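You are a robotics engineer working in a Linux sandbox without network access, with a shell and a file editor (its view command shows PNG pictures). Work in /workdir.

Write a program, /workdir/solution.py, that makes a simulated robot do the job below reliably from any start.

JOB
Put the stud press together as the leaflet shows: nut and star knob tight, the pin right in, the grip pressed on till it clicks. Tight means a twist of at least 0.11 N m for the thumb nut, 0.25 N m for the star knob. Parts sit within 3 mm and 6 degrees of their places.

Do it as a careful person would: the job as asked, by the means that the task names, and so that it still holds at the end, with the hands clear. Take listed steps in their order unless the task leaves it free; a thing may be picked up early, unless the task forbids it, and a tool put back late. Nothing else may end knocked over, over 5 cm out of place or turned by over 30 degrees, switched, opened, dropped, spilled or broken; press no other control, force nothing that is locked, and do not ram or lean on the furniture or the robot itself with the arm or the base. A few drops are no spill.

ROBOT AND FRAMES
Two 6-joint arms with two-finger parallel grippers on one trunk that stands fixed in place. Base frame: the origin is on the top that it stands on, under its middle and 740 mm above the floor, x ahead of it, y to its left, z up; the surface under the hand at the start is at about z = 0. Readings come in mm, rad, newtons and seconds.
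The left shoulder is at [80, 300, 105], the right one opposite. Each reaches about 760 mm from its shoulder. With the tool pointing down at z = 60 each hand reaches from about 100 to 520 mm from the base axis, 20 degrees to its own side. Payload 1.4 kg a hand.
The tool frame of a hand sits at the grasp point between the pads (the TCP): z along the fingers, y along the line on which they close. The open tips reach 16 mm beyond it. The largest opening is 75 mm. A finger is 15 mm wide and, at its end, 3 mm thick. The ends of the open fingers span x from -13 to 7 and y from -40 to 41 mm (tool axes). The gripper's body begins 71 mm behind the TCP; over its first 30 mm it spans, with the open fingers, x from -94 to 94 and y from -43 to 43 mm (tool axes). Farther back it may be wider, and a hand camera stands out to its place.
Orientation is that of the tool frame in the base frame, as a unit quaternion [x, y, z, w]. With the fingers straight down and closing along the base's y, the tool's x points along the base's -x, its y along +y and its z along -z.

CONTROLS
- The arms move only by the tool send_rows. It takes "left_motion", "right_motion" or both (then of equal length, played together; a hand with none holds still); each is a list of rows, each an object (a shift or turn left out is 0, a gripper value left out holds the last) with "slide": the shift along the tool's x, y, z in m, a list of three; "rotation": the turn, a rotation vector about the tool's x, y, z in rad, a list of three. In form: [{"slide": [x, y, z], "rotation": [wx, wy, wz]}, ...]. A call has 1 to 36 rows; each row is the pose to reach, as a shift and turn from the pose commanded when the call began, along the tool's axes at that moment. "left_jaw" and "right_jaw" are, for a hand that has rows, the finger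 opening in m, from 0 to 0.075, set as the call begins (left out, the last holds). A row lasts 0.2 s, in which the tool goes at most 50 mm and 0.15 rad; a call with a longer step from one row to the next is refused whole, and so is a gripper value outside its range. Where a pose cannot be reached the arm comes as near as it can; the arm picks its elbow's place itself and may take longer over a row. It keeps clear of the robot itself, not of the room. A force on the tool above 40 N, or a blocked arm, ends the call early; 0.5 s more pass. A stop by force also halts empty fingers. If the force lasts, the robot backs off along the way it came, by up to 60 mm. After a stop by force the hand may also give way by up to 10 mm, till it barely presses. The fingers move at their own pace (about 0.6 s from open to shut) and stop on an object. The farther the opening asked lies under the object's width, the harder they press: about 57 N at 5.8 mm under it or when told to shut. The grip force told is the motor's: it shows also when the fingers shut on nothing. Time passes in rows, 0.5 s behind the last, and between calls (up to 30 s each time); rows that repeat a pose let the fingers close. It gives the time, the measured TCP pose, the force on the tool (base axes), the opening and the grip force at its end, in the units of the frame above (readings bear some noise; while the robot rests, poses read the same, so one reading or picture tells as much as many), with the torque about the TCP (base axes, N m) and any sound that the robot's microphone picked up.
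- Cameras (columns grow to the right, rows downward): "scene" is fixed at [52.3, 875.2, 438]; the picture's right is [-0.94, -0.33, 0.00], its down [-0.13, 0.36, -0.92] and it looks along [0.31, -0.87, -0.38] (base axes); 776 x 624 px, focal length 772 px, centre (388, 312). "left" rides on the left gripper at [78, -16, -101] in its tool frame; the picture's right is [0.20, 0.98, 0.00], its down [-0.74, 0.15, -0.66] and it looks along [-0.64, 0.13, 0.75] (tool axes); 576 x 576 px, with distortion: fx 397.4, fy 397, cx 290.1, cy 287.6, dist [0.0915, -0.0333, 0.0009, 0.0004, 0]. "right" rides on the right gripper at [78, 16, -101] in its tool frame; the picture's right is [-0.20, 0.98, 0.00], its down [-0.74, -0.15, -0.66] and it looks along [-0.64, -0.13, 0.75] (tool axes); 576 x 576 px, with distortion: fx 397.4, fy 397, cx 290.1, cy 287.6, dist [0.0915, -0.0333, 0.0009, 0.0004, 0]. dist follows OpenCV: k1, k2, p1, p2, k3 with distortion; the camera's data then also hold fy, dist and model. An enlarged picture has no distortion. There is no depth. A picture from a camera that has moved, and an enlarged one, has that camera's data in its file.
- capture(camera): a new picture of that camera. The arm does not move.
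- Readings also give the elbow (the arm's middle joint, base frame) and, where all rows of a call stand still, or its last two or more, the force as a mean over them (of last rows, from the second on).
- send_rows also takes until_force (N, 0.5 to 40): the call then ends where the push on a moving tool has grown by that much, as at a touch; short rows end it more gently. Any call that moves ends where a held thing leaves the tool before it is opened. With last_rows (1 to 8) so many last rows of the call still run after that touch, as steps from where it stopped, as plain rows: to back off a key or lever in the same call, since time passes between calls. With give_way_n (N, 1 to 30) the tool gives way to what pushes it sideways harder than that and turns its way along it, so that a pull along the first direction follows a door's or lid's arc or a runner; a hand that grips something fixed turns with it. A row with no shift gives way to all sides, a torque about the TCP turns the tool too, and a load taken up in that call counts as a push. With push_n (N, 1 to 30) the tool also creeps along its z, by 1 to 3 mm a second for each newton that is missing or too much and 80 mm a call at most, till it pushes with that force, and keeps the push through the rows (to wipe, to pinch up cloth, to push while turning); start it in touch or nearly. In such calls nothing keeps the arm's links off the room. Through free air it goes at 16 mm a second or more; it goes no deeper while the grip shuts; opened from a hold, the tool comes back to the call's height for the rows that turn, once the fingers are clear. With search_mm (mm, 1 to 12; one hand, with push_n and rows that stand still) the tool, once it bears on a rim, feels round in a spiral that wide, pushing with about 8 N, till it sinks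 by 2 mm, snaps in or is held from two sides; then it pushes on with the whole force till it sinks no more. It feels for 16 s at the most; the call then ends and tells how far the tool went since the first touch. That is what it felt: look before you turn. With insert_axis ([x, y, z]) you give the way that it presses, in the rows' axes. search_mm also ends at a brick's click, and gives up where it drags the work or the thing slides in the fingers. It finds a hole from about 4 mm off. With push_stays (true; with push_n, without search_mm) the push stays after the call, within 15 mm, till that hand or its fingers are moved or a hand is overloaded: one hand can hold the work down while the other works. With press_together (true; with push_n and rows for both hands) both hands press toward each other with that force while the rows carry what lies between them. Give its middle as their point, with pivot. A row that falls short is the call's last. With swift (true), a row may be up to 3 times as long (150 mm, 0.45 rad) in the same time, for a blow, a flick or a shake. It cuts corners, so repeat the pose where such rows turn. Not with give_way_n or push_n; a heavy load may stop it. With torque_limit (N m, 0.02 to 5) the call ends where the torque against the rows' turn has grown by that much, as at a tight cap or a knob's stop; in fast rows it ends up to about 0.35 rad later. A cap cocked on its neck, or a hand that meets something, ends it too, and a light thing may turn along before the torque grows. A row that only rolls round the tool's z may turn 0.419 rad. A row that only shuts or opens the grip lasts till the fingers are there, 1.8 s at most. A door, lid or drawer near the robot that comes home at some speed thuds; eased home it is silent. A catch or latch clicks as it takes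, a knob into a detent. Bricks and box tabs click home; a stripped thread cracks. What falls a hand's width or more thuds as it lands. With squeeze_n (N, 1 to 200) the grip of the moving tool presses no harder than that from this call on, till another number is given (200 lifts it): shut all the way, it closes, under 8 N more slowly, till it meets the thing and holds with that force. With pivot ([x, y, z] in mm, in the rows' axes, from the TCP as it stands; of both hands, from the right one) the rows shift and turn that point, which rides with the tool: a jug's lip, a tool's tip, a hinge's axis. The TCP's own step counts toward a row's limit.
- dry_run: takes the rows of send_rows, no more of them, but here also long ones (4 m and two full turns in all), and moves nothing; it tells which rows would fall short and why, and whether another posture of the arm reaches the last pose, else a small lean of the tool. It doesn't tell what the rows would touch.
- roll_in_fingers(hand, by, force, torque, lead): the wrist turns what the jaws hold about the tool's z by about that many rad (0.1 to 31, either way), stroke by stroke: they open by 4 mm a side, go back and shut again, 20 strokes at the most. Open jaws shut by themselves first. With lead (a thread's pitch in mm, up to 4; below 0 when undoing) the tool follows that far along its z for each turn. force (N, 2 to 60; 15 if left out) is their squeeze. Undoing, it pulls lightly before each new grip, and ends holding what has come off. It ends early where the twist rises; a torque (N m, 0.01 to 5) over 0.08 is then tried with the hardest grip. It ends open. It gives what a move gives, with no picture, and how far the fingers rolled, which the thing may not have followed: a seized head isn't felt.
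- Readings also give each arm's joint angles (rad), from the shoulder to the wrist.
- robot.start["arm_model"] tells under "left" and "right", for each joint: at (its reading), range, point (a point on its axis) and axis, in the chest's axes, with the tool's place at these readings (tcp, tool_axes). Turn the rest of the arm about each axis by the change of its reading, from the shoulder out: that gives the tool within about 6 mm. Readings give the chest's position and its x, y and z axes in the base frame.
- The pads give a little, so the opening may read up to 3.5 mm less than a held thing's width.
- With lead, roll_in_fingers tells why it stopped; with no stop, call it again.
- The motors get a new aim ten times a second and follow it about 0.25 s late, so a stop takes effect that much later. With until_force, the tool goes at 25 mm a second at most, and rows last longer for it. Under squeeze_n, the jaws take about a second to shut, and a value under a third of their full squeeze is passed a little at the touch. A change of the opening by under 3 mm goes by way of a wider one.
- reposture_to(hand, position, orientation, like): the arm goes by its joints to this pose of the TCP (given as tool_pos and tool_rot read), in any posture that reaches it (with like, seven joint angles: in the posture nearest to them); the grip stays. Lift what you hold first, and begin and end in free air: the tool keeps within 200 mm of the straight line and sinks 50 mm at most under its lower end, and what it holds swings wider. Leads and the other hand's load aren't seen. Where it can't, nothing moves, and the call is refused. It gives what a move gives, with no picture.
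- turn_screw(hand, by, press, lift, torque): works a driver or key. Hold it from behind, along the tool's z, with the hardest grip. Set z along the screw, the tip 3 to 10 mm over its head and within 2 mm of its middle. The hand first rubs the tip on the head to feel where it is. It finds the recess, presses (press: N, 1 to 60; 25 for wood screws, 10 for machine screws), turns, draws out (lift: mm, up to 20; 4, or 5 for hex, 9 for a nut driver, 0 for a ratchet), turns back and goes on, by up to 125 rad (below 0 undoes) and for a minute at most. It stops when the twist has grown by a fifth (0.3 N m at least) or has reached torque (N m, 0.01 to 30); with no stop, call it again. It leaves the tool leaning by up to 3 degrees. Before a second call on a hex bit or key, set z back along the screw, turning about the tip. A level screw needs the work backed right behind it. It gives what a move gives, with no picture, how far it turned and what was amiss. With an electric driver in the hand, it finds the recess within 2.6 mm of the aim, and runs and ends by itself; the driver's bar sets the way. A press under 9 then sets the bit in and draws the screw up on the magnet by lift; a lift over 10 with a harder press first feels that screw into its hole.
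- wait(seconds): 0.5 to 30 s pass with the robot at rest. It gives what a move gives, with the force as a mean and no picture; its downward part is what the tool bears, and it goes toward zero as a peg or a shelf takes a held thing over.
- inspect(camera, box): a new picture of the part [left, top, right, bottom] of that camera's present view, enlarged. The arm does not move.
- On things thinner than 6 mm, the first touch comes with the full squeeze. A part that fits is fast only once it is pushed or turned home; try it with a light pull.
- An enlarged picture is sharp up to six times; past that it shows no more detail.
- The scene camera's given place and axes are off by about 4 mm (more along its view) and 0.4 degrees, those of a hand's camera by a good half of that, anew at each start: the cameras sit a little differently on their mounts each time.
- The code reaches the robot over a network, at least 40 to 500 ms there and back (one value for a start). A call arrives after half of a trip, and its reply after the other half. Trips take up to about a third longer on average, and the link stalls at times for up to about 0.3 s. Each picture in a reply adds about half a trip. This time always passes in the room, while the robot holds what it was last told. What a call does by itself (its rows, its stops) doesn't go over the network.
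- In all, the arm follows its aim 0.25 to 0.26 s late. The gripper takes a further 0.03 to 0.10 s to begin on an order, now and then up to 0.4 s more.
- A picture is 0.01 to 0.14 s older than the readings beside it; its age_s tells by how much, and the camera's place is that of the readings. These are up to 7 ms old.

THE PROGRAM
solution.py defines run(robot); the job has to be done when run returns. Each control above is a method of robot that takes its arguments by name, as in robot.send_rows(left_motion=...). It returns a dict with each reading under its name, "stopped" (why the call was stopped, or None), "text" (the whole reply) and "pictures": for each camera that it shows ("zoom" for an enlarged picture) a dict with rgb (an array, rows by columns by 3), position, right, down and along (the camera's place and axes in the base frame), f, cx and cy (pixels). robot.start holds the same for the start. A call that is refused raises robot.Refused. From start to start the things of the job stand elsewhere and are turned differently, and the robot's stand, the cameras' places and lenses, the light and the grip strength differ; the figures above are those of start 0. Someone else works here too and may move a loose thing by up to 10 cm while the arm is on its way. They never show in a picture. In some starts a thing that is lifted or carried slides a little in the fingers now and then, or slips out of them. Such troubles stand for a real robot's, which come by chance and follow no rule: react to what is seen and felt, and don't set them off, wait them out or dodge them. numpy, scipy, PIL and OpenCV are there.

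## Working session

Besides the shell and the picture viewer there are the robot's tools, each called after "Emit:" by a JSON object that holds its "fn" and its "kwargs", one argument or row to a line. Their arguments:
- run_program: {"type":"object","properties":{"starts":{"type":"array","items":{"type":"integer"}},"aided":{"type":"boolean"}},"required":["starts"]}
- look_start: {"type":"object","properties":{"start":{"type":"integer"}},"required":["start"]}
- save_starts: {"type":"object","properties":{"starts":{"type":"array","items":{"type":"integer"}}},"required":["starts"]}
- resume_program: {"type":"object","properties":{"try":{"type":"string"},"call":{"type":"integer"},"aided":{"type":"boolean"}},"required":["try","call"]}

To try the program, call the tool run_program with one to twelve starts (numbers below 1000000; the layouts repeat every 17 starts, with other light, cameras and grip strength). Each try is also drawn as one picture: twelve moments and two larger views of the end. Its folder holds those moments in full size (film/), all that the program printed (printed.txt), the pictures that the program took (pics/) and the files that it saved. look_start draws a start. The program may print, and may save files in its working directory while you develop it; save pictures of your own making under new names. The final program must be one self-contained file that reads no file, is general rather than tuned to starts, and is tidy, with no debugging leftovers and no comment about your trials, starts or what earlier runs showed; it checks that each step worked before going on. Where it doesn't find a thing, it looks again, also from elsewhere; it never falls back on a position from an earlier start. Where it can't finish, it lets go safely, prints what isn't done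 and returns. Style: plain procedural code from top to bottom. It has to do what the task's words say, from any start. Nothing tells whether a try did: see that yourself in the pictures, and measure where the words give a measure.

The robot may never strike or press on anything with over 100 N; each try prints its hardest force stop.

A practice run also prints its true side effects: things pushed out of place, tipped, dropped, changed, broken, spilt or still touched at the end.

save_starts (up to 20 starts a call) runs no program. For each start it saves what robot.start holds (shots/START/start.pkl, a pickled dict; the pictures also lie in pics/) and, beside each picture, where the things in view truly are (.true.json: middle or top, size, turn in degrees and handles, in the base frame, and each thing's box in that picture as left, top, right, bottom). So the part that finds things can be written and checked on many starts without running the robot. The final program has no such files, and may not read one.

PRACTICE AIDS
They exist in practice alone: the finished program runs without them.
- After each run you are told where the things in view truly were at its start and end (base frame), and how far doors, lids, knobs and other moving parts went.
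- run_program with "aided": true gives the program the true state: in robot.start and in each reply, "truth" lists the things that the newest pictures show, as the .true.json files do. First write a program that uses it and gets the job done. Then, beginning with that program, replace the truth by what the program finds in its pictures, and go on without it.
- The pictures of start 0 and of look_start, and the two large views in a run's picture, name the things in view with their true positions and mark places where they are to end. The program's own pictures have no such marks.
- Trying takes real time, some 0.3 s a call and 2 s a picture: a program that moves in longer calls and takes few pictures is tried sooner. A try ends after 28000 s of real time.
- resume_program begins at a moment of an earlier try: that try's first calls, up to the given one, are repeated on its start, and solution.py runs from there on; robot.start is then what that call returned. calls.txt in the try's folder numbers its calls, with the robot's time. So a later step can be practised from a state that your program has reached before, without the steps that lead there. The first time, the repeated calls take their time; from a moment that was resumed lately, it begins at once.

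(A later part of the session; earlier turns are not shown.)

```bash
cd /workdir && cat src/06*.py src/07*.py
```

```text
# ---------------------------------------------------------------- the hands, the press and its parts
# The press's frame: on the bench under the column, x toward the die, z up.

BED, SHOULDER, HEAD_HEIGHT = 24.0, 104.0, 40.0
STUD_X, PIVOT_X, BORE_X, PIVOT_Z = 43.2, 52.2, 88.0, 83.2


def hand_shapes():
    """A finger with its pad in the plane y = 0, the gripper's body, and the camera on its stalk in its own frame."""
    tip = box((-3, 6), (0, 2.5), [16])
    knuckle = box((-26, 6.5), (0, 5.5), [-8])
    root = np.r_[box((-62, 7.5), (0, 19), [-41]), box((-62, 7.5), (0, 27), (-58, -64))]
    finger = [np.r_[tip, knuckle], np.r_[knuckle, root], box((-94, -62), (0, 27), (-64, -46))]
    body = [box((-94, 8), (-43, 43), (-84, -60)), lathe([(29, -84), (29, -197)], (-44, 0)),
            box((-94, -70), (-15, 15), (-110, -84))]
    camera = [box((-11, 11), (-11, 11), (-24, -2)), np.r_[box((-4, 4), [0], (-17, -9)), box((-4, 4), [85], (52, 64))]]

    def slack(centres):
        return np.minimum(1.2 + 0.085 * (16 - centres[:, 2]), 8.0)

    return {"finger": new_shape(finger, slack=slack),
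            "thumb": new_shape([piece * [1, -1, 1] for piece in finger], slack=slack),
            "palm": new_shape(body, spacing=4.0, slack=slack),
            "camera": new_shape(camera, spacing=4.0, slack=lambda centres: np.full(len(centres), 7.0))}


def star_lobes():
    lobe = np.r_[[(0, 0), (10.35, -7.52)], arc((15.4, 0), 4.5, -68, 68, 8), [(10.35, 7.52)]]
    return [apply(turn(Z, 72 * DEG * k), prism(lobe, 13.2, 24.5)) for k in range(5)]


def coil():
    """The spring's wire: points along its middle line, and its radius."""
    heights = np.interp(np.linspace(0, 6, 217), [0, 1, 5, 6], [1.1, 3.3, 22.7, 24.9])
    points = np.c_[arc((0, 0), 8.2, 0, 6 * 360, 216), heights]
    return Record(edges=edge_points(points[:-1], points[1:], points, points, 2.0), radius=1.07)


def press_shapes():
    bed = np.r_[arc((-28, 28), 12, 87, 180, 8), arc((-28, -28), 12, 180, 273, 8),
                arc((94, -3.1), 30.2, -87, 0, 9), arc((94, 3.1), 30.2, 0, 87, 9)]
    beam = np.r_[arc((-15.6, 12), 6, 90, 180, 5), arc((-15.6, -12), 6, 180, 270, 5), arc((BORE_X, 0), 18, -90, 90, 16)]
    cheek = np.r_[[(PIVOT_X - 15.7, 39.2), (PIVOT_X + 15.7, 39.2)], arc((PIVOT_X, PIVOT_Z), 12.6, 0, 180, 16)]
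    bar = np.r_[arc((0, 0), 10.8, 90, 270, 16), [(119.5, -6.6), (119.5, 6.8)]]
    square = 10.8 * np.array([(1, 1), (1, -1), (-1, -1), (-1, 1)])
    return {
        "base": new_shape(
            [prism(bed, 0, 23.3), box((-16.3, 16.3), (-15.7, 15.7), (23.3, 103.8)),
             box((-9.8, 9.8), (-9.8, 9.8), (103.8, 143.2)), lathe([(3.9, 143.2), (3.9, 153.8), (2.9, 154.8)]),
             lathe([(2.9, 23.3), (2.9, 36.2), (2.1, 37)], (STUD_X, 0)),
             box((-60, -40), (-11.8, 11.8), (0, 6.2)), box((122, 143.8), (-11.8, 11.8), (0, 6.2)),
             box((28, 57), (13.7, 15.7), (23.3, 25.9)), box((28, 57), (-15.7, -13.7), (23.3, 25.9))],
            [rim(arc((BORE_X, 0), 5.5), 23.4, 1)], 2.5),
        "die": new_shape([lathe([(4.3, 0), (5, 0.8), (5, 10)]), lathe([(10, 10), (10, 20.9), (8.8, 22)])],
                         [rim(arc((0, 0), 6.5), 22, 1)]),
        "guide": new_shape([box((-17.8, 18.2), (-12.9, 12.9), (0, 3.8)), box((18.2, 21.9), (-25.9, 25.9), (0, 20))],
                           [rim(arc((0, 0), 3.7), 3.8, 1), rim(arc((0, 0), 3.7), 0, -1)]),
        "nut": new_shape([lathe([(5.9, 0), (5.9, 14)]), lathe([(10.2, 14), (10.2, 24)])],
                         [rim(arc((0, 0), 3), 24, 1), rim(arc((0, 0), 3), 0, -1)]),
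        "head": new_shape(
            [prism(beam, 0.4, 39.2), prism(cheek, 4.8, 12.3, 1), prism(cheek, -12.3, -4.8, 1)],
            [rim(outline, level, facing) for level, facing in ((0.3, -1), (39.7, 1))
             for outline in (arc((BORE_X, 0), 6.6), square)]
            + [rim(arc((PIVOT_X, PIVOT_Z), 4.4), 12.3 * side, side, 1) for side in (1, -1)], 2.0),
        "knob": new_shape([lathe([(12.9, 0), (12.9, 8)]), lathe([(9, 8), (9, 13.2)])] + star_lobes()),
        "spring": new_shape([lathe([(9.2, 0.4), (9.2, 25.6)])],
                            [rim(arc((0, 0), 7.3), 25.6, 1), rim(arc((0, 0), 7.3), 0.4, -1)], wire=coil()),
        "ram": new_shape([lathe([(5, 0), (5.95, 1), (5.95, 100)]), lathe([(11.4, 100), (11.4, 107), (10.5, 108)])]),
        "lever": new_shape(
            [prism(bar, -3.8, 3.8, 1), prism([(20.5, -9), (32.2, -15.8), (40, -15.8), (52, -8.7)], -3.8, 3.8, 1),
             lathe([(8.9, 119.5), (8.9, 124.5)], axis=0), lathe([(5.95, 124.5), (5.95, 158), (4.5, 160)], axis=0)],
            [rim(arc((0, 0), 4.4), 3.8 * side, side, 1) for side in (1, -1)], 2.0),
        "pin": new_shape([lathe([(3, 0), (3.95, 1.5), (3.95, 31)]), lathe([(7.5, 31), (7.5, 42), (6.5, 43)])]),
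        "grip": new_shape([lathe([(10.7, 0), (10.7, 75), (8.5, 79), (5, 80)])], [rim(arc((0, 0), 6.2), 0, -1)]),
        "block": new_shape([box((-68, 68), (-25, 25), (0, 35.8))], spacing=3.0),
        "rest": new_shape([box((-24, 24), (-8.5, 3), (0, 4))]
                          + [box((24 * side, 40 * side), ys, zs) for side in (1, -1)
                             for ys, zs in (((-45, 46), (0, 11.7)), ((15.5, 18.5), (11.7, 16.5)), ((44, 47), (11.7, 16.5)))],
                          spacing=2.5),
    }


UNSEEN, BENCH, GREY, RED, WOOD, BRASS, BLUE = range(7)
ROUND = 24

# Each thing's colour, how many turns about its z leave it the same, and how high its holder may lift it.
THINGS = {"base": (RED, 1, 0), "head": (RED, 1, 0), "block": (WOOD, 2, 0), "rest": (WOOD, 1, 0),
          "lever": (GREY, 1, 9), "grip": (GREY, ROUND, 11.5), "ram": (GREY, ROUND, 4), "knob": (GREY, 5, 0),
          "guide": (GREY, 1, 0), "spring": (BLUE, ROUND, 0), "nut": (BRASS, ROUND, 0), "die": (BRASS, ROUND, 26),
          "pin": (BRASS, ROUND, 6)}

WEIGHTS = {"head": 4.7, "lever": 1.7, "ram": 1.0, "guide": 0.6, "spring": 0.05}

# Where a part may be pinched: the point between the pads, the line on which they close, its width there, a cost.
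PINCHES = {
    "die": [((0, 0, 17), X, 20, 0), ((0, 0, 4.5), X, 10, 3)],
    "guide": [((20, 0, 13), X, 4, 0), ((20, 0, 12), Y, 52, 0.6)],
    "nut": [((0, 0, 20), X, 20.4, 0), ((0, 0, 5.5), X, 12, 3)],
    "head": [((50, 0, 72), Y, 24.6, 0), ((47, 0, 24), Y, 36, 0.5), ((20, 0, 20), Z, 40, 2)],
    "knob": [((1.4, 0, 19), X, 37, 0), ((0, 0, 4), X, 26, 3)],
    "spring": [((0, 0, 16), X, 18.4, 0)],
    "ram": [((0, 0, 104), X, 22.8, 0), ((0, 0, 60), X, 12, 0)],
    "lever": [((x, 0, 0), Y, 8, abs(x - 80) / 40) for x in (25, 65, 85, 105)]
             + [((x, 0, 0), Z, 21.6 - x / 14.5, abs(x - 70) / 40) for x in (64, 76, 100)],
    "pin": [((0, 0, 37.5), X, 15, 0), ((0, 0, 40), X, 15, 0.6), ((0, 0, 14), X, 8, 1)],
    "grip": [((0, 0, z), X, 21.4, abs(z - 44) / 40) for z in (18, 40, 48, 62)],
}

# Where on the pad, in the tool's frame, a pinch may lie; near the tip it holds less steadily.
PAD_SPOTS = [((0, 0, 10.5), 0.7), ((-3, 0, 4.5), 0.2), ((-7, 0, -2), 0.0)]


def upright(down):
    """The turn that brings a direction to point straight down."""
    axis = np.cross(down, -Z)
    return pose(axes=rot(unit(axis if norm(axis) > 1e-6 else X) * angle_between(down, -Z)))


def resting_poses(shape, symmetry):
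    """The ways in which a shape can lie on a level surface, its middle over the origin."""
    planes, found = new_solid(shape.corners).planes, []
    for *down, offset in planes[np.argsort(planes[:, 2])]:
        down = np.array(down)
        height = -offset - down @ shape.middle
        steady = np.max(planes[:, :3] @ (shape.middle + height * down) + planes[:, 3]) < 0.002
        alike = apply(turn(Z, np.arange(symmetry) * 2 * np.pi / symmetry), down)
        if steady and all(angle_between(alike, -place[2, :3]).min() > 12 * DEG for place in found):
            found.append(pose(Z * height) @ upright(down) @ pose(-shape.middle))
    return found


def possible_grasps(shapes, name):
    """All the ways to hold a part: its poses in the tool's frame, with the width between the pads and a cost."""
    found = []
    for point, closing, width, cost in PINCHES.get(name, []):
        for spot, extra in PAD_SPOTS:
            for side in (1,) if THINGS[name][1] == ROUND else (1, -1):
                for angle in np.arange(0, 360, 15) * DEG:
                    grasp = pose(spot) @ turn(Y, angle) @ turn(X, np.pi / 2) @ upright(side * closing) @ pose(-np.array(point))
                    points = apply(grasp, shapes[name].skin[::3])
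                    if (distance_to(shapes["palm"].solids, points, 6.0).min() > 5 and distance_to(
                            shapes["finger"].solids, np.c_[points[:, 0], abs(points[:, 1]) - width / 2 - 1, points[:, 2]], 1.0).min() > 0):
                        found.append((grasp, width, cost + extra))
    return Record(**{key: np.array([row[k] for row in found]) for k, key in enumerate(("poses", "widths", "costs"))})


def new_thing(shapes, name):
    shape, (colour, symmetry, lift) = shapes[name], THINGS[name]
    rests = resting_poses(shape, symmetry)
    return Record(name=name, shape=shape, colour=colour, lift=lift, weight=WEIGHTS.get(name, 0.3),
                  turns=turn(Z, np.arange(symmetry) * 2 * np.pi / symmetry), grasps=possible_grasps(shapes, name),
                  rests=rests[:1] if name in ("base", "block", "rest") else rests, pairs=None,
                  pose=None, spin=np.eye(4), match=0.7, checked=False, fitted=False)
# ---------------------------------------------------------------- fitting shapes to pictures

def shading(view):
    """The picture in a form in which steps of brightness and of colour count alike."""
    if getattr(view, "shades", None) is None:
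        logs = np.log(cv2.GaussianBlur(view.rgb.astype(np.float32), (0, 0), 0.9) + 14)
        view.shades = logs + 0.8 * (logs - logs.mean(axis=2, keepdims=True))
    return view.shades


def unblocked(view, points, screens, border=3):
    """Which points lie in the picture and behind none of the screens, given as (shape, pose)."""
    eye, pixels = view.pose[:3, 3], project(view, points)
    free = ((points - eye) @ view.pose[:3, 2] > 20) & (pixels > border).all(axis=1)
    free &= (pixels < np.array(view.rgb.shape[1::-1]) - 1 - border).all(axis=1)
    ways = unit(points - eye)
    for shape, place in screens:
        near = free & (norm(np.cross(apply(place, shape.bounds.mean(axis=0)) - eye, ways)) < shape.radius)
        if near.any():
            back = inverse(place)
            free[near] = ~hidden(shape.solids, apply(back, eye), apply(back, points[near]))
    return free


def wire_edges(wire, eye):
    """Rows of edge points on both sides of a coiled wire, but for those that the wire itself hides."""
    side = wire.radius * unit(np.cross(wire.edges[:, 3:6], eye - wire.edges[:, :3]))
    rows = np.r_[wire.edges, wire.edges] + np.pad(np.r_[side, -side], ((0, 0), (0, 10)))
    ways, middles = rows[:, :3] - eye, wire.edges[:, :3] - eye
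    crossed = cdist(unit(ways), unit(middles)) * norm(middles) < 1.05 * wire.radius
    return rows[~(crossed & (norm(middles) < norm(ways)[:, None] - 1.5)).any(axis=1)]


def seen_edges(view, shape, place, screens):
    """The rows of the shape's edge points that the view shows, and which of them are on its outline."""
    eye = apply(inverse(place), view.pose[:3, 3])
    if shape.wire and view.focal[0] > 3 * norm(eye):
        edges = wire_edges(shape.wire, eye)
        edges = edges[unblocked(view, apply(place, edges[:, :3]), screens)]
        return edges, np.ones(len(edges), bool)
    toward = eye - shape.edges[:, :3]
    one, two = [np.sum(toward * shape.edges[:, k:k + 3], axis=1) > 0 for k in (6, 9)]
    rows = np.flatnonzero((one != two) | (one & shape.sharp))
    rows = rows[unblocked(view, apply(place, shape.edges[rows, :3]), [(shape, place), *screens])]
    return shape.edges[rows], (one != two)[rows]


def edge_scan(view, shape, place, screens, reach):
    """How strongly the picture changes across each of the shape's edges, up to so many mm to either side."""
    edges, outline = seen_edges(view, shape, place, screens)
    if len(edges) < 8:
        return None
    points = apply(place, edges[:, :3])
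    pixels = project(view, points)
    along = project(view, points + 0.1 * edges[:, 3:6] @ place[:3, :3].T) - pixels
    scale = view.focal[0] / np.median(norm(points - view.pose[:3, 3]))
    weight = edges[:, 12] * norm(along) / (0.1 * scale) * np.where(outline, 1.0, 0.6)
    along = unit(along)
    across = along[:, ::-1] * [-1, 1]
    stride = max(1.0, reach * scale / 25)
    offsets = stride * np.arange(-int(reach * scale / stride) - 4, int(reach * scale / stride) + 5)
    shades = shading(view) if stride < 1.5 else cv2.GaussianBlur(shading(view), (0, 0), 0.6 * stride)
    spots = pixels[:, None] + across[:, None] * offsets[:, None]
    limit = np.array(view.rgb.shape[1::-1]) - 1
    strips = np.array([sample(shades, np.clip(spots + side * stride * along[:, None], 0, limit))
                       for side in (-3, -1.5, 0, 1.5, 3)])
    mean = strips.mean(axis=0)
    change = norm(mean[:, 2:] - mean[:, :-2]) - 0.35 * norm(strips[3] - strips[1])[:, 1:-1]
    change = np.maximum(change, 0)
    before, middle, after = change[:, :-2], change[:, 1:-1], change[:, 2:]
    peak = (middle >= before) & (middle > after)
    offsets = offsets[2:-2] + stride * np.where(peak, 0.5 * (before - after) / np.minimum(before + after - 2 * middle, -1e-6), 0)
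    floor = 0.035 + 2 * np.percentile(change, 35)
    strength = peak * middle ** 3 / (middle ** 3 + floor ** 3) * (0.6 + 0.4 * np.minimum(middle / 0.4, 1))
    return Record(view=view, points=edges[:, :3], pixels=pixels, across=across, offsets=offsets / scale,
                  strength=strength, weight=weight, scale=scale, outline=outline)


def edge_travel(scan, places):
    """How many mm each scanned point has gone across its edge when the shape takes these poses."""
    return np.sum((project(scan.view, apply(places, scan.points)) - scan.pixels) * scan.across, axis=-1) / scan.scale


def fit_shape(shape, place, sights, spread, reaches=(4.0, 1.5, 0.8), prior=None):
    """Moves a shape till its edges lie on those in the pictures.

    sights are (view, screens); spread's columns are the steps (see nudged) by which the pose may well be off from
    the prior one.
    """
    prior = place if prior is None else prior
    state = np.linalg.lstsq(spread, difference(place, prior), rcond=None)[0]
    for reach in reaches:
        scans = [scan for view, screens in sights if (scan := edge_scan(view, shape, place, screens, reach))]
        for width in reach * np.array([0.7, 0.6, 0.5, 0.4, 0.32, 0.25]):
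            trials = nudged(prior, (state + np.r_[[0 * state], 1e-3 * np.eye(len(state))]) @ spread.T)
            stiffness, pull = np.eye(len(state)), -state
            for scan in scans:
                travel = edge_travel(scan, trials)
                slopes, misses = (travel[1:] - travel[0]) * 1e3, scan.offsets - travel[0][:, None]
                blur = max(width, 0.9 / scan.scale)
                odds = scan.strength * np.exp(-0.5 * (misses / blur) ** 2)
                total = odds.sum(axis=1)
                weight = scan.weight * total / (total + 0.15) / (blur ** 2 + 0.05)
                stiffness = stiffness + (slopes * weight) @ slopes.T
                pull = pull + (slopes * weight) @ ((odds * misses).sum(axis=1) / (total + 1e-9))
            state = state + np.linalg.solve(stiffness, pull)
        place = nudged(prior, spread @ state)
    return place


def edge_match(shape, place, sights):
    """The share of the shape's visible edges that the pictures bear out, and their length in mm."""
    borne, length = 0.0, 1e-6
    for view, screens in sights:
        if scan := edge_scan(view, shape, place, screens, 1.5):
            near = scan.strength * np.exp(-0.5 * (scan.offsets / max(0.45, 1.0 / scan.scale)) ** 2)
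            borne, length = borne + near.max(axis=1) @ scan.weight, length + scan.weight.sum()
    return borne / length, length


def loose(shift, twist, lift=None, tilt=None):
    """A spread: mm in the level, degrees about the vertical, mm up and degrees of tilt."""
    lift, tilt = shift if lift is None else lift, twist if tilt is None else tilt
    return np.diag([shift, shift, lift, tilt * DEG, tilt * DEG, twist * DEG])


def refit(thing, sights, spread):
    """Fits a thing near its pose; from other starts too, if it matches worse than it used to. Gives match and pose."""
    best = (0.0, thing.pose)
    for attempt in range(22):
        start = nudged(thing.pose, spread @ RANDOM.normal(size=spread.shape[1]) * max(attempt - 1, 0) ** 0.5 * 0.6)
        place = fit_shape(thing.shape, start, sights, spread, (4.0, 2.0, 1.0, 0.6) if attempt % 2 else (1.5, 1.0, 0.6), thing.pose)
        match = edge_match(thing.shape, place, sights)[0]
        if match > best[0] + 0.01:
            best = (match, place)
        if attempt and best[0] > (0.87 if attempt < 9 else 0.72) * thing.match:
            break
    return best
```

```bash
cd /workdir && cat src/08*.py src/09*.py
```

```text
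# ---------------------------------------------------------------- keeping clear of things

JOINT_LEVER = np.array([400, 400, 300, 220, 170, 90])


def placed_balls(frames, balls):
    centres = apply(frames, balls[:, :3])
    return np.concatenate([centres, np.broadcast_to(balls[:, 3:], centres.shape[:-1] + (1,))], axis=-1)


def hand_pieces(cell, arm, tool, gap):
    """The hand as (shape, pose): its two fingers, its body and its camera."""
    half = np.multiply.outer(gap, Y / 2)
    return [(cell.shapes["finger"], tool @ pose(half)), (cell.shapes["thumb"], tool @ pose(-half)),
            (cell.shapes["palm"], tool), (cell.shapes["camera"], tool @ arm.mount)]


def arm_balls(cell, arm, joints, gap, load=None):
    """Balls that cover the forearm, the wrist, the hand and its load, (shape, grasp), for each row of joints."""
    tool, points = true_chain(arm, joints)
    pieces = hand_pieces(cell, arm, tool, gap) + ([(load[0], tool @ load[1])] if load else [])
    elbow, wrist, centre = points[:, 1], points[:, 2], points[:, 3]
    outward = (tool[:, :3, :3] @ rot(-joints[:, 5:] * Z))[:, :, 0]
    links = [(elbow + (wrist - elbow) * share, 58 - 12 * share) for share in np.linspace(0, 1, 7)]
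    links += [(centre - 35 * outward, 40), (centre - 62 * outward, 42), ((centre + wrist) / 2 - 45 * outward, 48)]
    links = np.stack([np.c_[place, np.full(len(joints), radius)] for place, radius in links], axis=1)
    return np.concatenate([placed_balls(frames, shape.balls) for shape, frames in pieces] + [links], axis=1)


def load_of(arm):
    return (arm.holds.shape, arm.grasp) if arm.holds else None


def standing_things(cell, without=()):
    """The things whose places are known and that no hand holds."""
    without = [*without, *(arm.holds.name for arm in cell.arms.values() if arm.holds)]
    return [thing for thing in cell.things.values() if thing.pose is not None and thing.name not in without]


def new_space(points, balls, walls):
    """Points, balls and the planes of walls to keep clear of, the balls sorted by size."""
    sizes = np.digitize(balls[:, 3], [5, 12, 22, 38, 50])
    return Record(tree=cKDTree(points), planes=np.r_[[(0, 0, -1, 0)], walls],
                  balls=[(balls[sizes == size, 3].max(), cKDTree(balls[sizes == size, :3])) for size in np.unique(sizes)])


def surroundings(cell, arm, without=(), alone=False, postures=()):
    """What an arm has to keep clear of; alone, the other arm is taken to be parked unless it has to stay."""
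    points = np.concatenate([cell.clutter] + [apply(thing.pose, thing.shape.skin) for thing in standing_things(cell, without)])
    other = cell.arms[OTHER[arm.name]]
    posts = [(0, 0, z, 45) for z in range(0, 800, 50)] + [(*other.foot[:2, 3], z, 65) for z in (30, 100)]
    posts += [(*arm.foot[:2, 3], z, 45) for z in (20, 60, 100)]
    joints = PARK if alone and not other.stays else other.joints
    load = load_of(other) if other.holds and other.holds.name not in without else None
    balls = arm_balls(cell, other, np.array([joints, *other.booked, *postures]), other.gap, load)
    return new_space(points, np.r_[balls.reshape(-1, 4), posts], cell.walls)


def ball_clearance(space, balls, reach=22.0):
    """For each row of balls, how far they all are from the bench and the surroundings, up to the reach."""
    radii = balls[0, :, 3]
    result = np.full(len(balls), reach)
    for plane in space.planes:
        result = np.minimum(result, -(balls[..., :3] @ plane[:3] + plane[3] + radii).max(axis=1))
    for low, high in ((20, 60), (8, 20), (0, 8)):
        rows, columns = np.nonzero((result > -8)[:, None] & (radii > low) & (radii <= high))
        away = space.tree.query(balls[rows, columns, :3], distance_upper_bound=high + reach)[0]
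        for radius, tree in space.balls:
            away = np.minimum(away, tree.query(balls[rows, columns, :3], distance_upper_bound=radius + high + reach)[0] - radius)
        np.minimum.at(result, rows, away - radii[columns])
    return result


def clearance(cell, space, arm, joints, gap, load=None):
    """For each row of joints, how far the arm is from the surroundings, and its hand from its own upper arm."""
    joints = np.atleast_2d(joints)
    balls, points = arm_balls(cell, arm, joints, gap, load), true_chain(arm, joints)[1]
    upper, ways = unit(points[:, 1:2] - points[:, :1]), balls[:, :-10, :3] - points[:, :1]
    ways = ways - upper * np.clip(np.sum(ways * upper, axis=-1, keepdims=True), 0, UPPER_ARM)
    return np.minimum(ball_clearance(space, balls), (norm(ways) - balls[:, :-10, 3]).min(axis=1) - 50)


def find_route(cell, arm, goal, gap):
    """Joint readings to go through to the goal, with room to spare wherever its ends allow; None if there are none."""
    space, load = surroundings(cell, arm), load_of(arm)
    ends = np.array([arm.joints, goal])
    at_ends, places = clearance(cell, space, arm, ends, gap, load), true_chain(arm, ends)[0][:, :3, 3]

    def roomy(joints, margin):
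        gone = cdist(true_chain(arm, joints)[0][:, :3, 3], places)
        wanted = np.minimum((at_ends - 1.5 + 0.12 * np.maximum(gone - 15, 0)).min(axis=1), margin)
        return clearance(cell, space, arm, joints, gap, load) > wanted

    def passable(a, b, margin):
        way = np.linspace(a, b, int(norm((b - a) * JOINT_LEVER) / 11) + 3)
        return roomy(way[1::6], margin).all() and roomy(way, margin).all()

    for count, scatter, margin in ((0, 0.0, 18), (70, 0.6, 18), (160, 1.2, 14), (240, 1.0, 9)):
        vias = ends[0] + (ends[1] - ends[0]) * np.clip(RANDOM.uniform(-0.5, 1.5, (count, 1)), 0, 1)
        vias += scatter * RANDOM.uniform(0.1, 1, (count, 1)) * RANDOM.normal(
            [0, -0.3, -0.1, 0.1, 0, 0], [0.15, 0.25, 0.3, 0.3, 0.3, 0.3], (count, 6))
        nodes = np.r_[ends, [PARK], arm.came[-8:], np.clip(vias, JOINT_LOW + 0.03, JOINT_HIGH - 0.03)][:count + 2]
        nodes = nodes[roomy(nodes, margin)]
        lengths = cdist(nodes * JOINT_LEVER, nodes * JOINT_LEVER) + 40
        passed = np.zeros(lengths.shape, bool)
        for _ in range(3 * count + 1):
            before = dijkstra(lengths, indices=1, return_predecessors=True)[1]
            stops = [0]
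            while before[stops[-1]] >= 0:
                stops.append(before[stops[-1]])
            for a, b in zip(stops, stops[1:]):
                passed[a, b] = passed[a, b] or passable(nodes[a], nodes[b], margin)
                if not passed[a, b]:
                    lengths[a, b] = lengths[b, a] = 0
                    break
            else:
                if len(stops) > 1:
                    return nodes[stops[1:]]
                break
    return None


def travel(cell, arm, goal, gap=None, route=None):
    """Takes the arm to these joint readings by a clear way; an empty hand opens to the gap as it goes."""
    route = find_route(cell, arm, goal, max(arm.gap, gap or 0)) if route is None else route
    if route is None:
        raise Trouble(f"the {arm.name} arm has no clear way")
    for corner in route:
        swing(cell, arm, corner, jaw=None if gap is None or abs(gap - arm.gap) < 1.5 else gap)
        arm.came.append(corner)


def park(cell, arm):
    """Takes an arm out of the way, unless it has to stay where it is."""
    if not arm.stays and norm(arm.joints - PARK) > 0.1:
        travel(cell, arm, PARK)


def retreat(cell, arm):
    """Takes an arm back to where it last stood in free air; an empty hand opens a little first."""
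    free = true_chain(arm, arm.came[-1])[0]
    if not arm.stays and norm((free - arm.tool)[:3, 3]) > 5:
        if not arm.holds:
            let_go(cell, arm, arm.gap + 7)
        if norm((free - arm.tool)[:3, 3]) < 130:
            slide(cell, arm, free)
        else:
            swing(cell, arm, arm.came[-1])
# ---------------------------------------------------------------- finding things

GRID, SURE = 3.0, 0.65
WORKSPACE = np.array([[-60, -520, 0], [620, 560, 165]])


def colour_map(cell, view):
    """Which of the known colours each pixel has; what the hands hide is unseen."""
    if view.colours is not None:
        return view.colours
    tint = tints(view.rgb, 1.0)
    red, blue = np.moveaxis(tint[..., :2] - cell.bench[view.camera], -1, 0)
    hue, strength = np.arctan2(blue, red) / DEG, np.hypot(red, blue)
    dark = tint[..., 2] < np.median(np.r_[tint[strength < 0.06, 2], 4.7]) - 0.75
    colours = np.select([(strength < 0.09) & dark, strength < 0.09, abs(hue) > 150, hue > 92, hue > 28,
                         (hue > 0) | (red > 0.62) & (hue > -25), hue > -47], [UNSEEN, BENCH, UNSEEN, BLUE, GREY, RED, WOOD], BRASS)
    size = len(colours) // 8
    rays = sight_lines(view, np.indices((size, size)).T * 8 + 3.5)
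    free = unblocked(view, apply(view.pose, 500 * rays), view.screens, -1).reshape(size, size).astype(np.uint8)
    view.colours = colours.astype(np.uint8) * np.kron(cv2.erode(free, np.ones((3, 3))), np.ones((8, 8), np.uint8))
    return view.colours


def count_colours(views, maps, points):
    """For each point, how many views show each colour in its direction."""
    counts = np.zeros((len(points), 7), np.uint8)
    for view, colours in zip(views, maps):
        local = (points - view.pose[:3, 3]) @ view.pose[:3, :3]
        ahead = np.flatnonzero(np.maximum(abs(local[:, 0]), abs(local[:, 1])) < 0.72 * local[:, 2])
        column, row = np.clip(np.rint(project(view, points[ahead])).astype(int), -1, len(colours)).T + 1
        counts[ahead, np.pad(colours, 1)[row, column]] += 1
    return counts


def colour_volume(cell, views, region):
    """For each cell of a region, the share of the views that show each colour there."""
    maps = [colour_map(cell, view) for view in views]
    plain = [cv2.erode((colours == BENCH).astype(np.uint8), np.ones((11, 11))) for colours in maps]
    size = np.ceil((region[1] - region[0]) / (3 * GRID)).astype(int)
    coarse = region[0] + (np.indices(size).reshape(3, -1).T + 0.5) * 3 * GRID
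    doubtful = (count_colours(views, plain, coarse)[:, BENCH] < 4) & count_colours(views, maps, coarse)[:, GREY:].any(axis=1)
    cells = np.argwhere(np.kron(doubtful.reshape(size), np.ones((3, 3, 3), bool)))
    counts = count_colours(views, maps, region[0] + (cells + 0.5) * GRID)
    shares = np.zeros((7, *3 * size), np.float16)
    shares[BENCH] = 1
    shares[:, *cells.T] = counts.T / (counts[:, BENCH:].sum(axis=1) + 1.0)
    return Record(corner=region[0], shares=shares)


def values_at(volume, field, points):
    cells = np.clip((points - volume.corner) / GRID, 0, np.array(field.shape) - 1).astype(int)
    return field[cells[..., 0], cells[..., 1], cells[..., 2]]


def unexplained(things, points, margin):
    """Which points lie farther than the margin from all of these things."""
    free = np.ones(len(points), bool)
    for thing in things:
        free &= distance_to(thing.shape.solids, apply(inverse(thing.pose), points), margin) >= margin
    return free


def colour_field(cell, volume, thing):
    """High where the volume holds something of the thing's colour that is neither bulky nor another known thing."""
    shares = volume.shares
    doubt = {RED: 5.0, WOOD: 4.0, GREY: 1.5}.get(thing.colour, 1.0)
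    field = np.maximum(shares[thing.colour].astype(np.float32) - doubt * shares[BENCH], -0.2)
    if thing.colour == GREY:
        bulky = (shares[BENCH, :, :, 0] < 0.1) & (ndimage.uniform_filter(shares[RED, :, :, 0].astype(float), 15) < 0.55)
        bulky = ndimage.binary_opening(ndimage.binary_closing(bulky, iterations=2), np.ones((19, 19)))
        field[ndimage.binary_dilation(bulky, iterations=4)] *= 0.3
    cells = np.argwhere(field > 0)
    taken = ~unexplained(standing_things(cell, [thing.name]), volume.corner + (cells + 0.5) * GRID, 2.0)
    field[*cells[taken].T] = 0
    return field


def likely_poses(volume, field, thing, lifts, count):
    """The poses in which the thing best fills its colour's field and leaves it empty all round, with their scores."""
    shape = thing.shape

    def score(places, points=250):
        core, halo = [apply(places, cloud[:points]) for cloud in (shape.core, shape.halo)]
        around = np.maximum(values_at(volume, field, halo), 0) * (halo[..., 2] > 0)
        return values_at(volume, field, core).mean(axis=1) - 0.9 * around.mean(axis=1)

    step, trials = 2 if shape.radius > 35 else 1, []
    for rest in [shifted(rest, Z * lift) for rest in thing.rests for lift in lifts]:
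        low, high = np.percentile(apply(rest, shape.core)[:, 2] - volume.corner[2], [10, 95]) // GRID
        layer = field[:, :, int(low):int(high) + 1].max(axis=2, initial=0) > 0.25
        layer = ndimage.maximum_filter(ndimage.minimum_filter(layer, 2), 4)
        spots = volume.corner[:2] + (step * np.argwhere(layer[::step, ::step]) + 0.5) * GRID
        span = 2 * np.pi / (len(thing.turns) if abs(rest[2, 2]) > 0.99 else 1)
        for yaw in np.arange(0, span - 0.01, min(0.35, 9 / shape.radius)):
            places = pose(np.c_[spots, np.zeros(len(spots))]) @ (turn(Z, yaw) @ rest)
            trials.append(places[np.argsort(-score(places, 30))[:max(12, int(100 / span))]])
    trials, found = np.concatenate(trials), []
    trials = trials[np.argsort(-score(trials))]
    while len(trials) and len(found) < count:
        best = trials[0]
        axis = Z if len(thing.turns) > 1 else X
        apart = norm(apply(trials, shape.middle) - apply(best, shape.middle))
        alike = apart < 6 + 0.15 * shape.radius
        alike &= (angle_between(trials[:, :3, :3] @ axis, best[:3, :3] @ axis) < 0.5) & (trials[:, 2, :3] @ best[2, :3] > 0.95)
        crowded = sum(norm(apply(place, shape.middle) - apply(best, shape.middle)) < shape.radius for _, place in found) > 3
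        trials = trials[~alike & ~(crowded & (apart < shape.radius))]
        for scatter in (3.0, 2.0, 1.0):
            steps = RANDOM.normal(size=(80, 6)) * scatter * np.array([1, 1, 0, 0, 0, 1.3 / shape.radius])
            places = np.r_[[best], nudged(best @ pose(shape.middle), steps) @ pose(-shape.middle)]
            best = places[score(places).argmax()]
        found.append((score(best[None])[0], best))
    return found


def sights_of(cell, thing, views):
    """Each view with what may hide the thing in it."""
    others = [(other.shape, other.pose) for other in standing_things(cell, [thing.name])]
    return [(view, view.screens + others) for view in views]


def fit_resting(thing, place, sights, reaches):
    """Fits a thing as lying level and, if that leaves doubt, as lying anyhow. Gives the match and the pose."""
    level = fit_shape(thing.shape, place, sights, loose(4, 8, 0.3, 0.03), reaches)
    match = edge_match(thing.shape, level, sights)[0]
    if len(thing.rests) > 1 and 0.2 < match < 0.6:
        tilted = fit_shape(thing.shape, level, sights, loose(4, 8), reaches)
        return max((match, level), (edge_match(thing.shape, tilted, sights)[0] - 0.04, tilted), key=lambda pair: pair[0])
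    return match, level


def colour_match(cell, thing, place, sights):
    """How much more the pictures show the thing's colour on it than round it."""
    on, around = [0.0], [0.0]
    surface, halo = apply(place, thing.shape.skin[::len(thing.shape.skin) // 150]), apply(place, thing.shape.halo[:200])
    for view, screens in sights:
        behind = halo + 60 * unit(halo - view.pose[:3, 3])
        for found, points in ((on, surface), (around, behind)):
            points = points[unblocked(view, points, [(thing.shape, place), *screens])]
            colours = colour_map(cell, view)[*np.rint(project(view, points)).astype(int).T[::-1]]
            found += list(colours[colours != UNSEEN] == thing.colour)
    return np.mean(on) - np.mean(around)


def judge(cell, thing, place, views, reach):
    """Fits a thing near a guessed pose in the views that show it best. Gives how sure the find is, and the pose."""
    points = apply(place, thing.shape.skin[::len(thing.shape.skin) // 30])
    worth = [(unblocked(view, points, screens).mean() * view.focal[0] / norm(view.pose[:3, 3] - points[0]), k)
             for k, (view, screens) in enumerate(sights_of(cell, thing, views))]
    sights = sights_of(cell, thing, [views[k] for _, k in sorted(worth)[-6:]])
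    match, place = fit_resting(thing, place, sights, (reach, reach / 2, 1.5))
    return match + 0.4 * min(colour_match(cell, thing, place, sights), 0.6), place


def holder_seats(cell, thing):
    """The poses that a part has in the block or on the rest."""
    block, rest = cell.things["block"].pose, cell.things["rest"].pose
    if thing.name in ("die", "ram", "pin") and block is not None:
        return [block @ pose([x, 0, thing.lift]) for x in ([0] if thing.name == "ram" else [-45, 45])]
    if thing.name == "lever" and rest is not None:
        return [rest @ pose([-65, -27.5, 15.7]) @ turn(X, np.pi / 2)]
    if thing.name == "grip" and rest is not None:
        return [rest @ pose([-40 * way, 32, 22.3]) @ turn(Y, way * np.pi / 2) for way in (1, -1)]
    return []


def best_find(cell, thing, views, volume, levels):
    """How sure the best find of a thing is, and its pose. Its holder is looked at first, and counts for more."""
    reach = 8.0 if thing.shape.radius > 60 else 4.0
    seated = [judge(cell, thing, seat, views, reach) for seat in holder_seats(cell, thing)
              if unexplained([other for other in standing_things(cell, [thing.name]) if len(other.rests) > 1],
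                             apply(seat, thing.shape.core), 0.1).mean() > 0.8]
    finds = [(0.0, None)] + [(sure + 0.15, place) for sure, place in seated]
    if max(sure for sure, _ in finds) < SURE:
        guesses = likely_poses(volume, colour_field(cell, volume, thing), thing, {*levels, thing.lift}, 14)
        for filling, place in sorted(guesses, key=lambda guess: -guess[0]):
            if filling > max(0.08, (0.5 if max(sure for sure, _ in finds) < 0.74 else 0.95) * guesses[0][0]):
                finds.append(judge(cell, thing, place, views, reach))
    log('hunt', thing.name, *[(round(float(r[0]), 2), *apply(r[1], thing.shape.middle).astype(int).tolist(), round(float(r[1][2, 2]), 1)) for r in sorted(finds[1:], key=lambda r: -r[0])[:3]])  #DEV
    return max(finds, key=lambda find: find[0])


def hunt(cell, views, region, levels):
    """Looks in the views for the things whose places are not known, on surfaces of these heights; sure finds first."""
    volume = colour_volume(cell, views, region)
    for least in (SURE, 0.5):
        for thing in cell.things.values():
            if thing.pose is None:
                sure, place = best_find(cell, thing, views, volume, levels)
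                thing.pose = place if sure > (least if len(thing.rests) > 1 else 0.5) else None
    return volume


def note_clutter(cell, views, volume):
    """Notes the walls round the bench and, as points, whatever stands on it and is not one of the known things.

    What is bulky is a leaflet on its stand, which leans away from the robot.
    """
    ground = np.stack(np.meshgrid(np.arange(-60, 800, 6), np.arange(-720, 720, 6), [1], indexing="ij"), axis=-1)[:, :, 0]
    bench = count_colours(views, [view.colours for view in views], ground.reshape(-1, 3))[:, BENCH].reshape(ground.shape[:2])
    patches = ndimage.label(ndimage.binary_opening(bench > 1, np.ones((5, 5))))[0]
    free = ground[patches == 1 + np.bincount(patches.ravel())[1:].argmax()]
    cell.walls = np.array([(*way, -np.max(free @ way)) for way in (X, Y, -Y)])

    unknown = unexplained(standing_things(cell), ground.reshape(-1, 3), 10.0).reshape(bench.shape)
    bulky = ndimage.binary_opening((bench == 0) & unknown & (ground[..., 0] > 300), np.ones((19, 19)))
    stands = np.dstack([bulky & np.roll(bulky, int(0.45 * level), axis=0) for level in range(47)])
    stands = np.argwhere(stands & ~ndimage.binary_erosion(stands)) * 6.0 + ground[0, 0]

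    solid = ndimage.binary_opening(volume.shares[BENCH] < 0.08, np.ones((3, 3, 1)))
    cells = np.argwhere(solid)
    solid[*cells[~unexplained(standing_things(cell), volume.corner + (cells + 0.5) * GRID, 22.0)].T] = False
    solid = np.logical_and.accumulate(ndimage.binary_opening(solid, np.ones((5, 5, 1))), axis=2)
    solid[:int((150 - volume.corner[0]) / GRID), :, 8:] = False
    cells = np.argwhere(solid & ~ndimage.binary_erosion(solid, border_value=1))[::2]
    points = np.r_[stands, volume.corner + (cells + 0.5) * GRID, np.zeros((1, 3))]
    cell.clutter = points[(points @ cell.walls[:, :3].T + cell.walls[:, 3] < 0).all(axis=1)]
```

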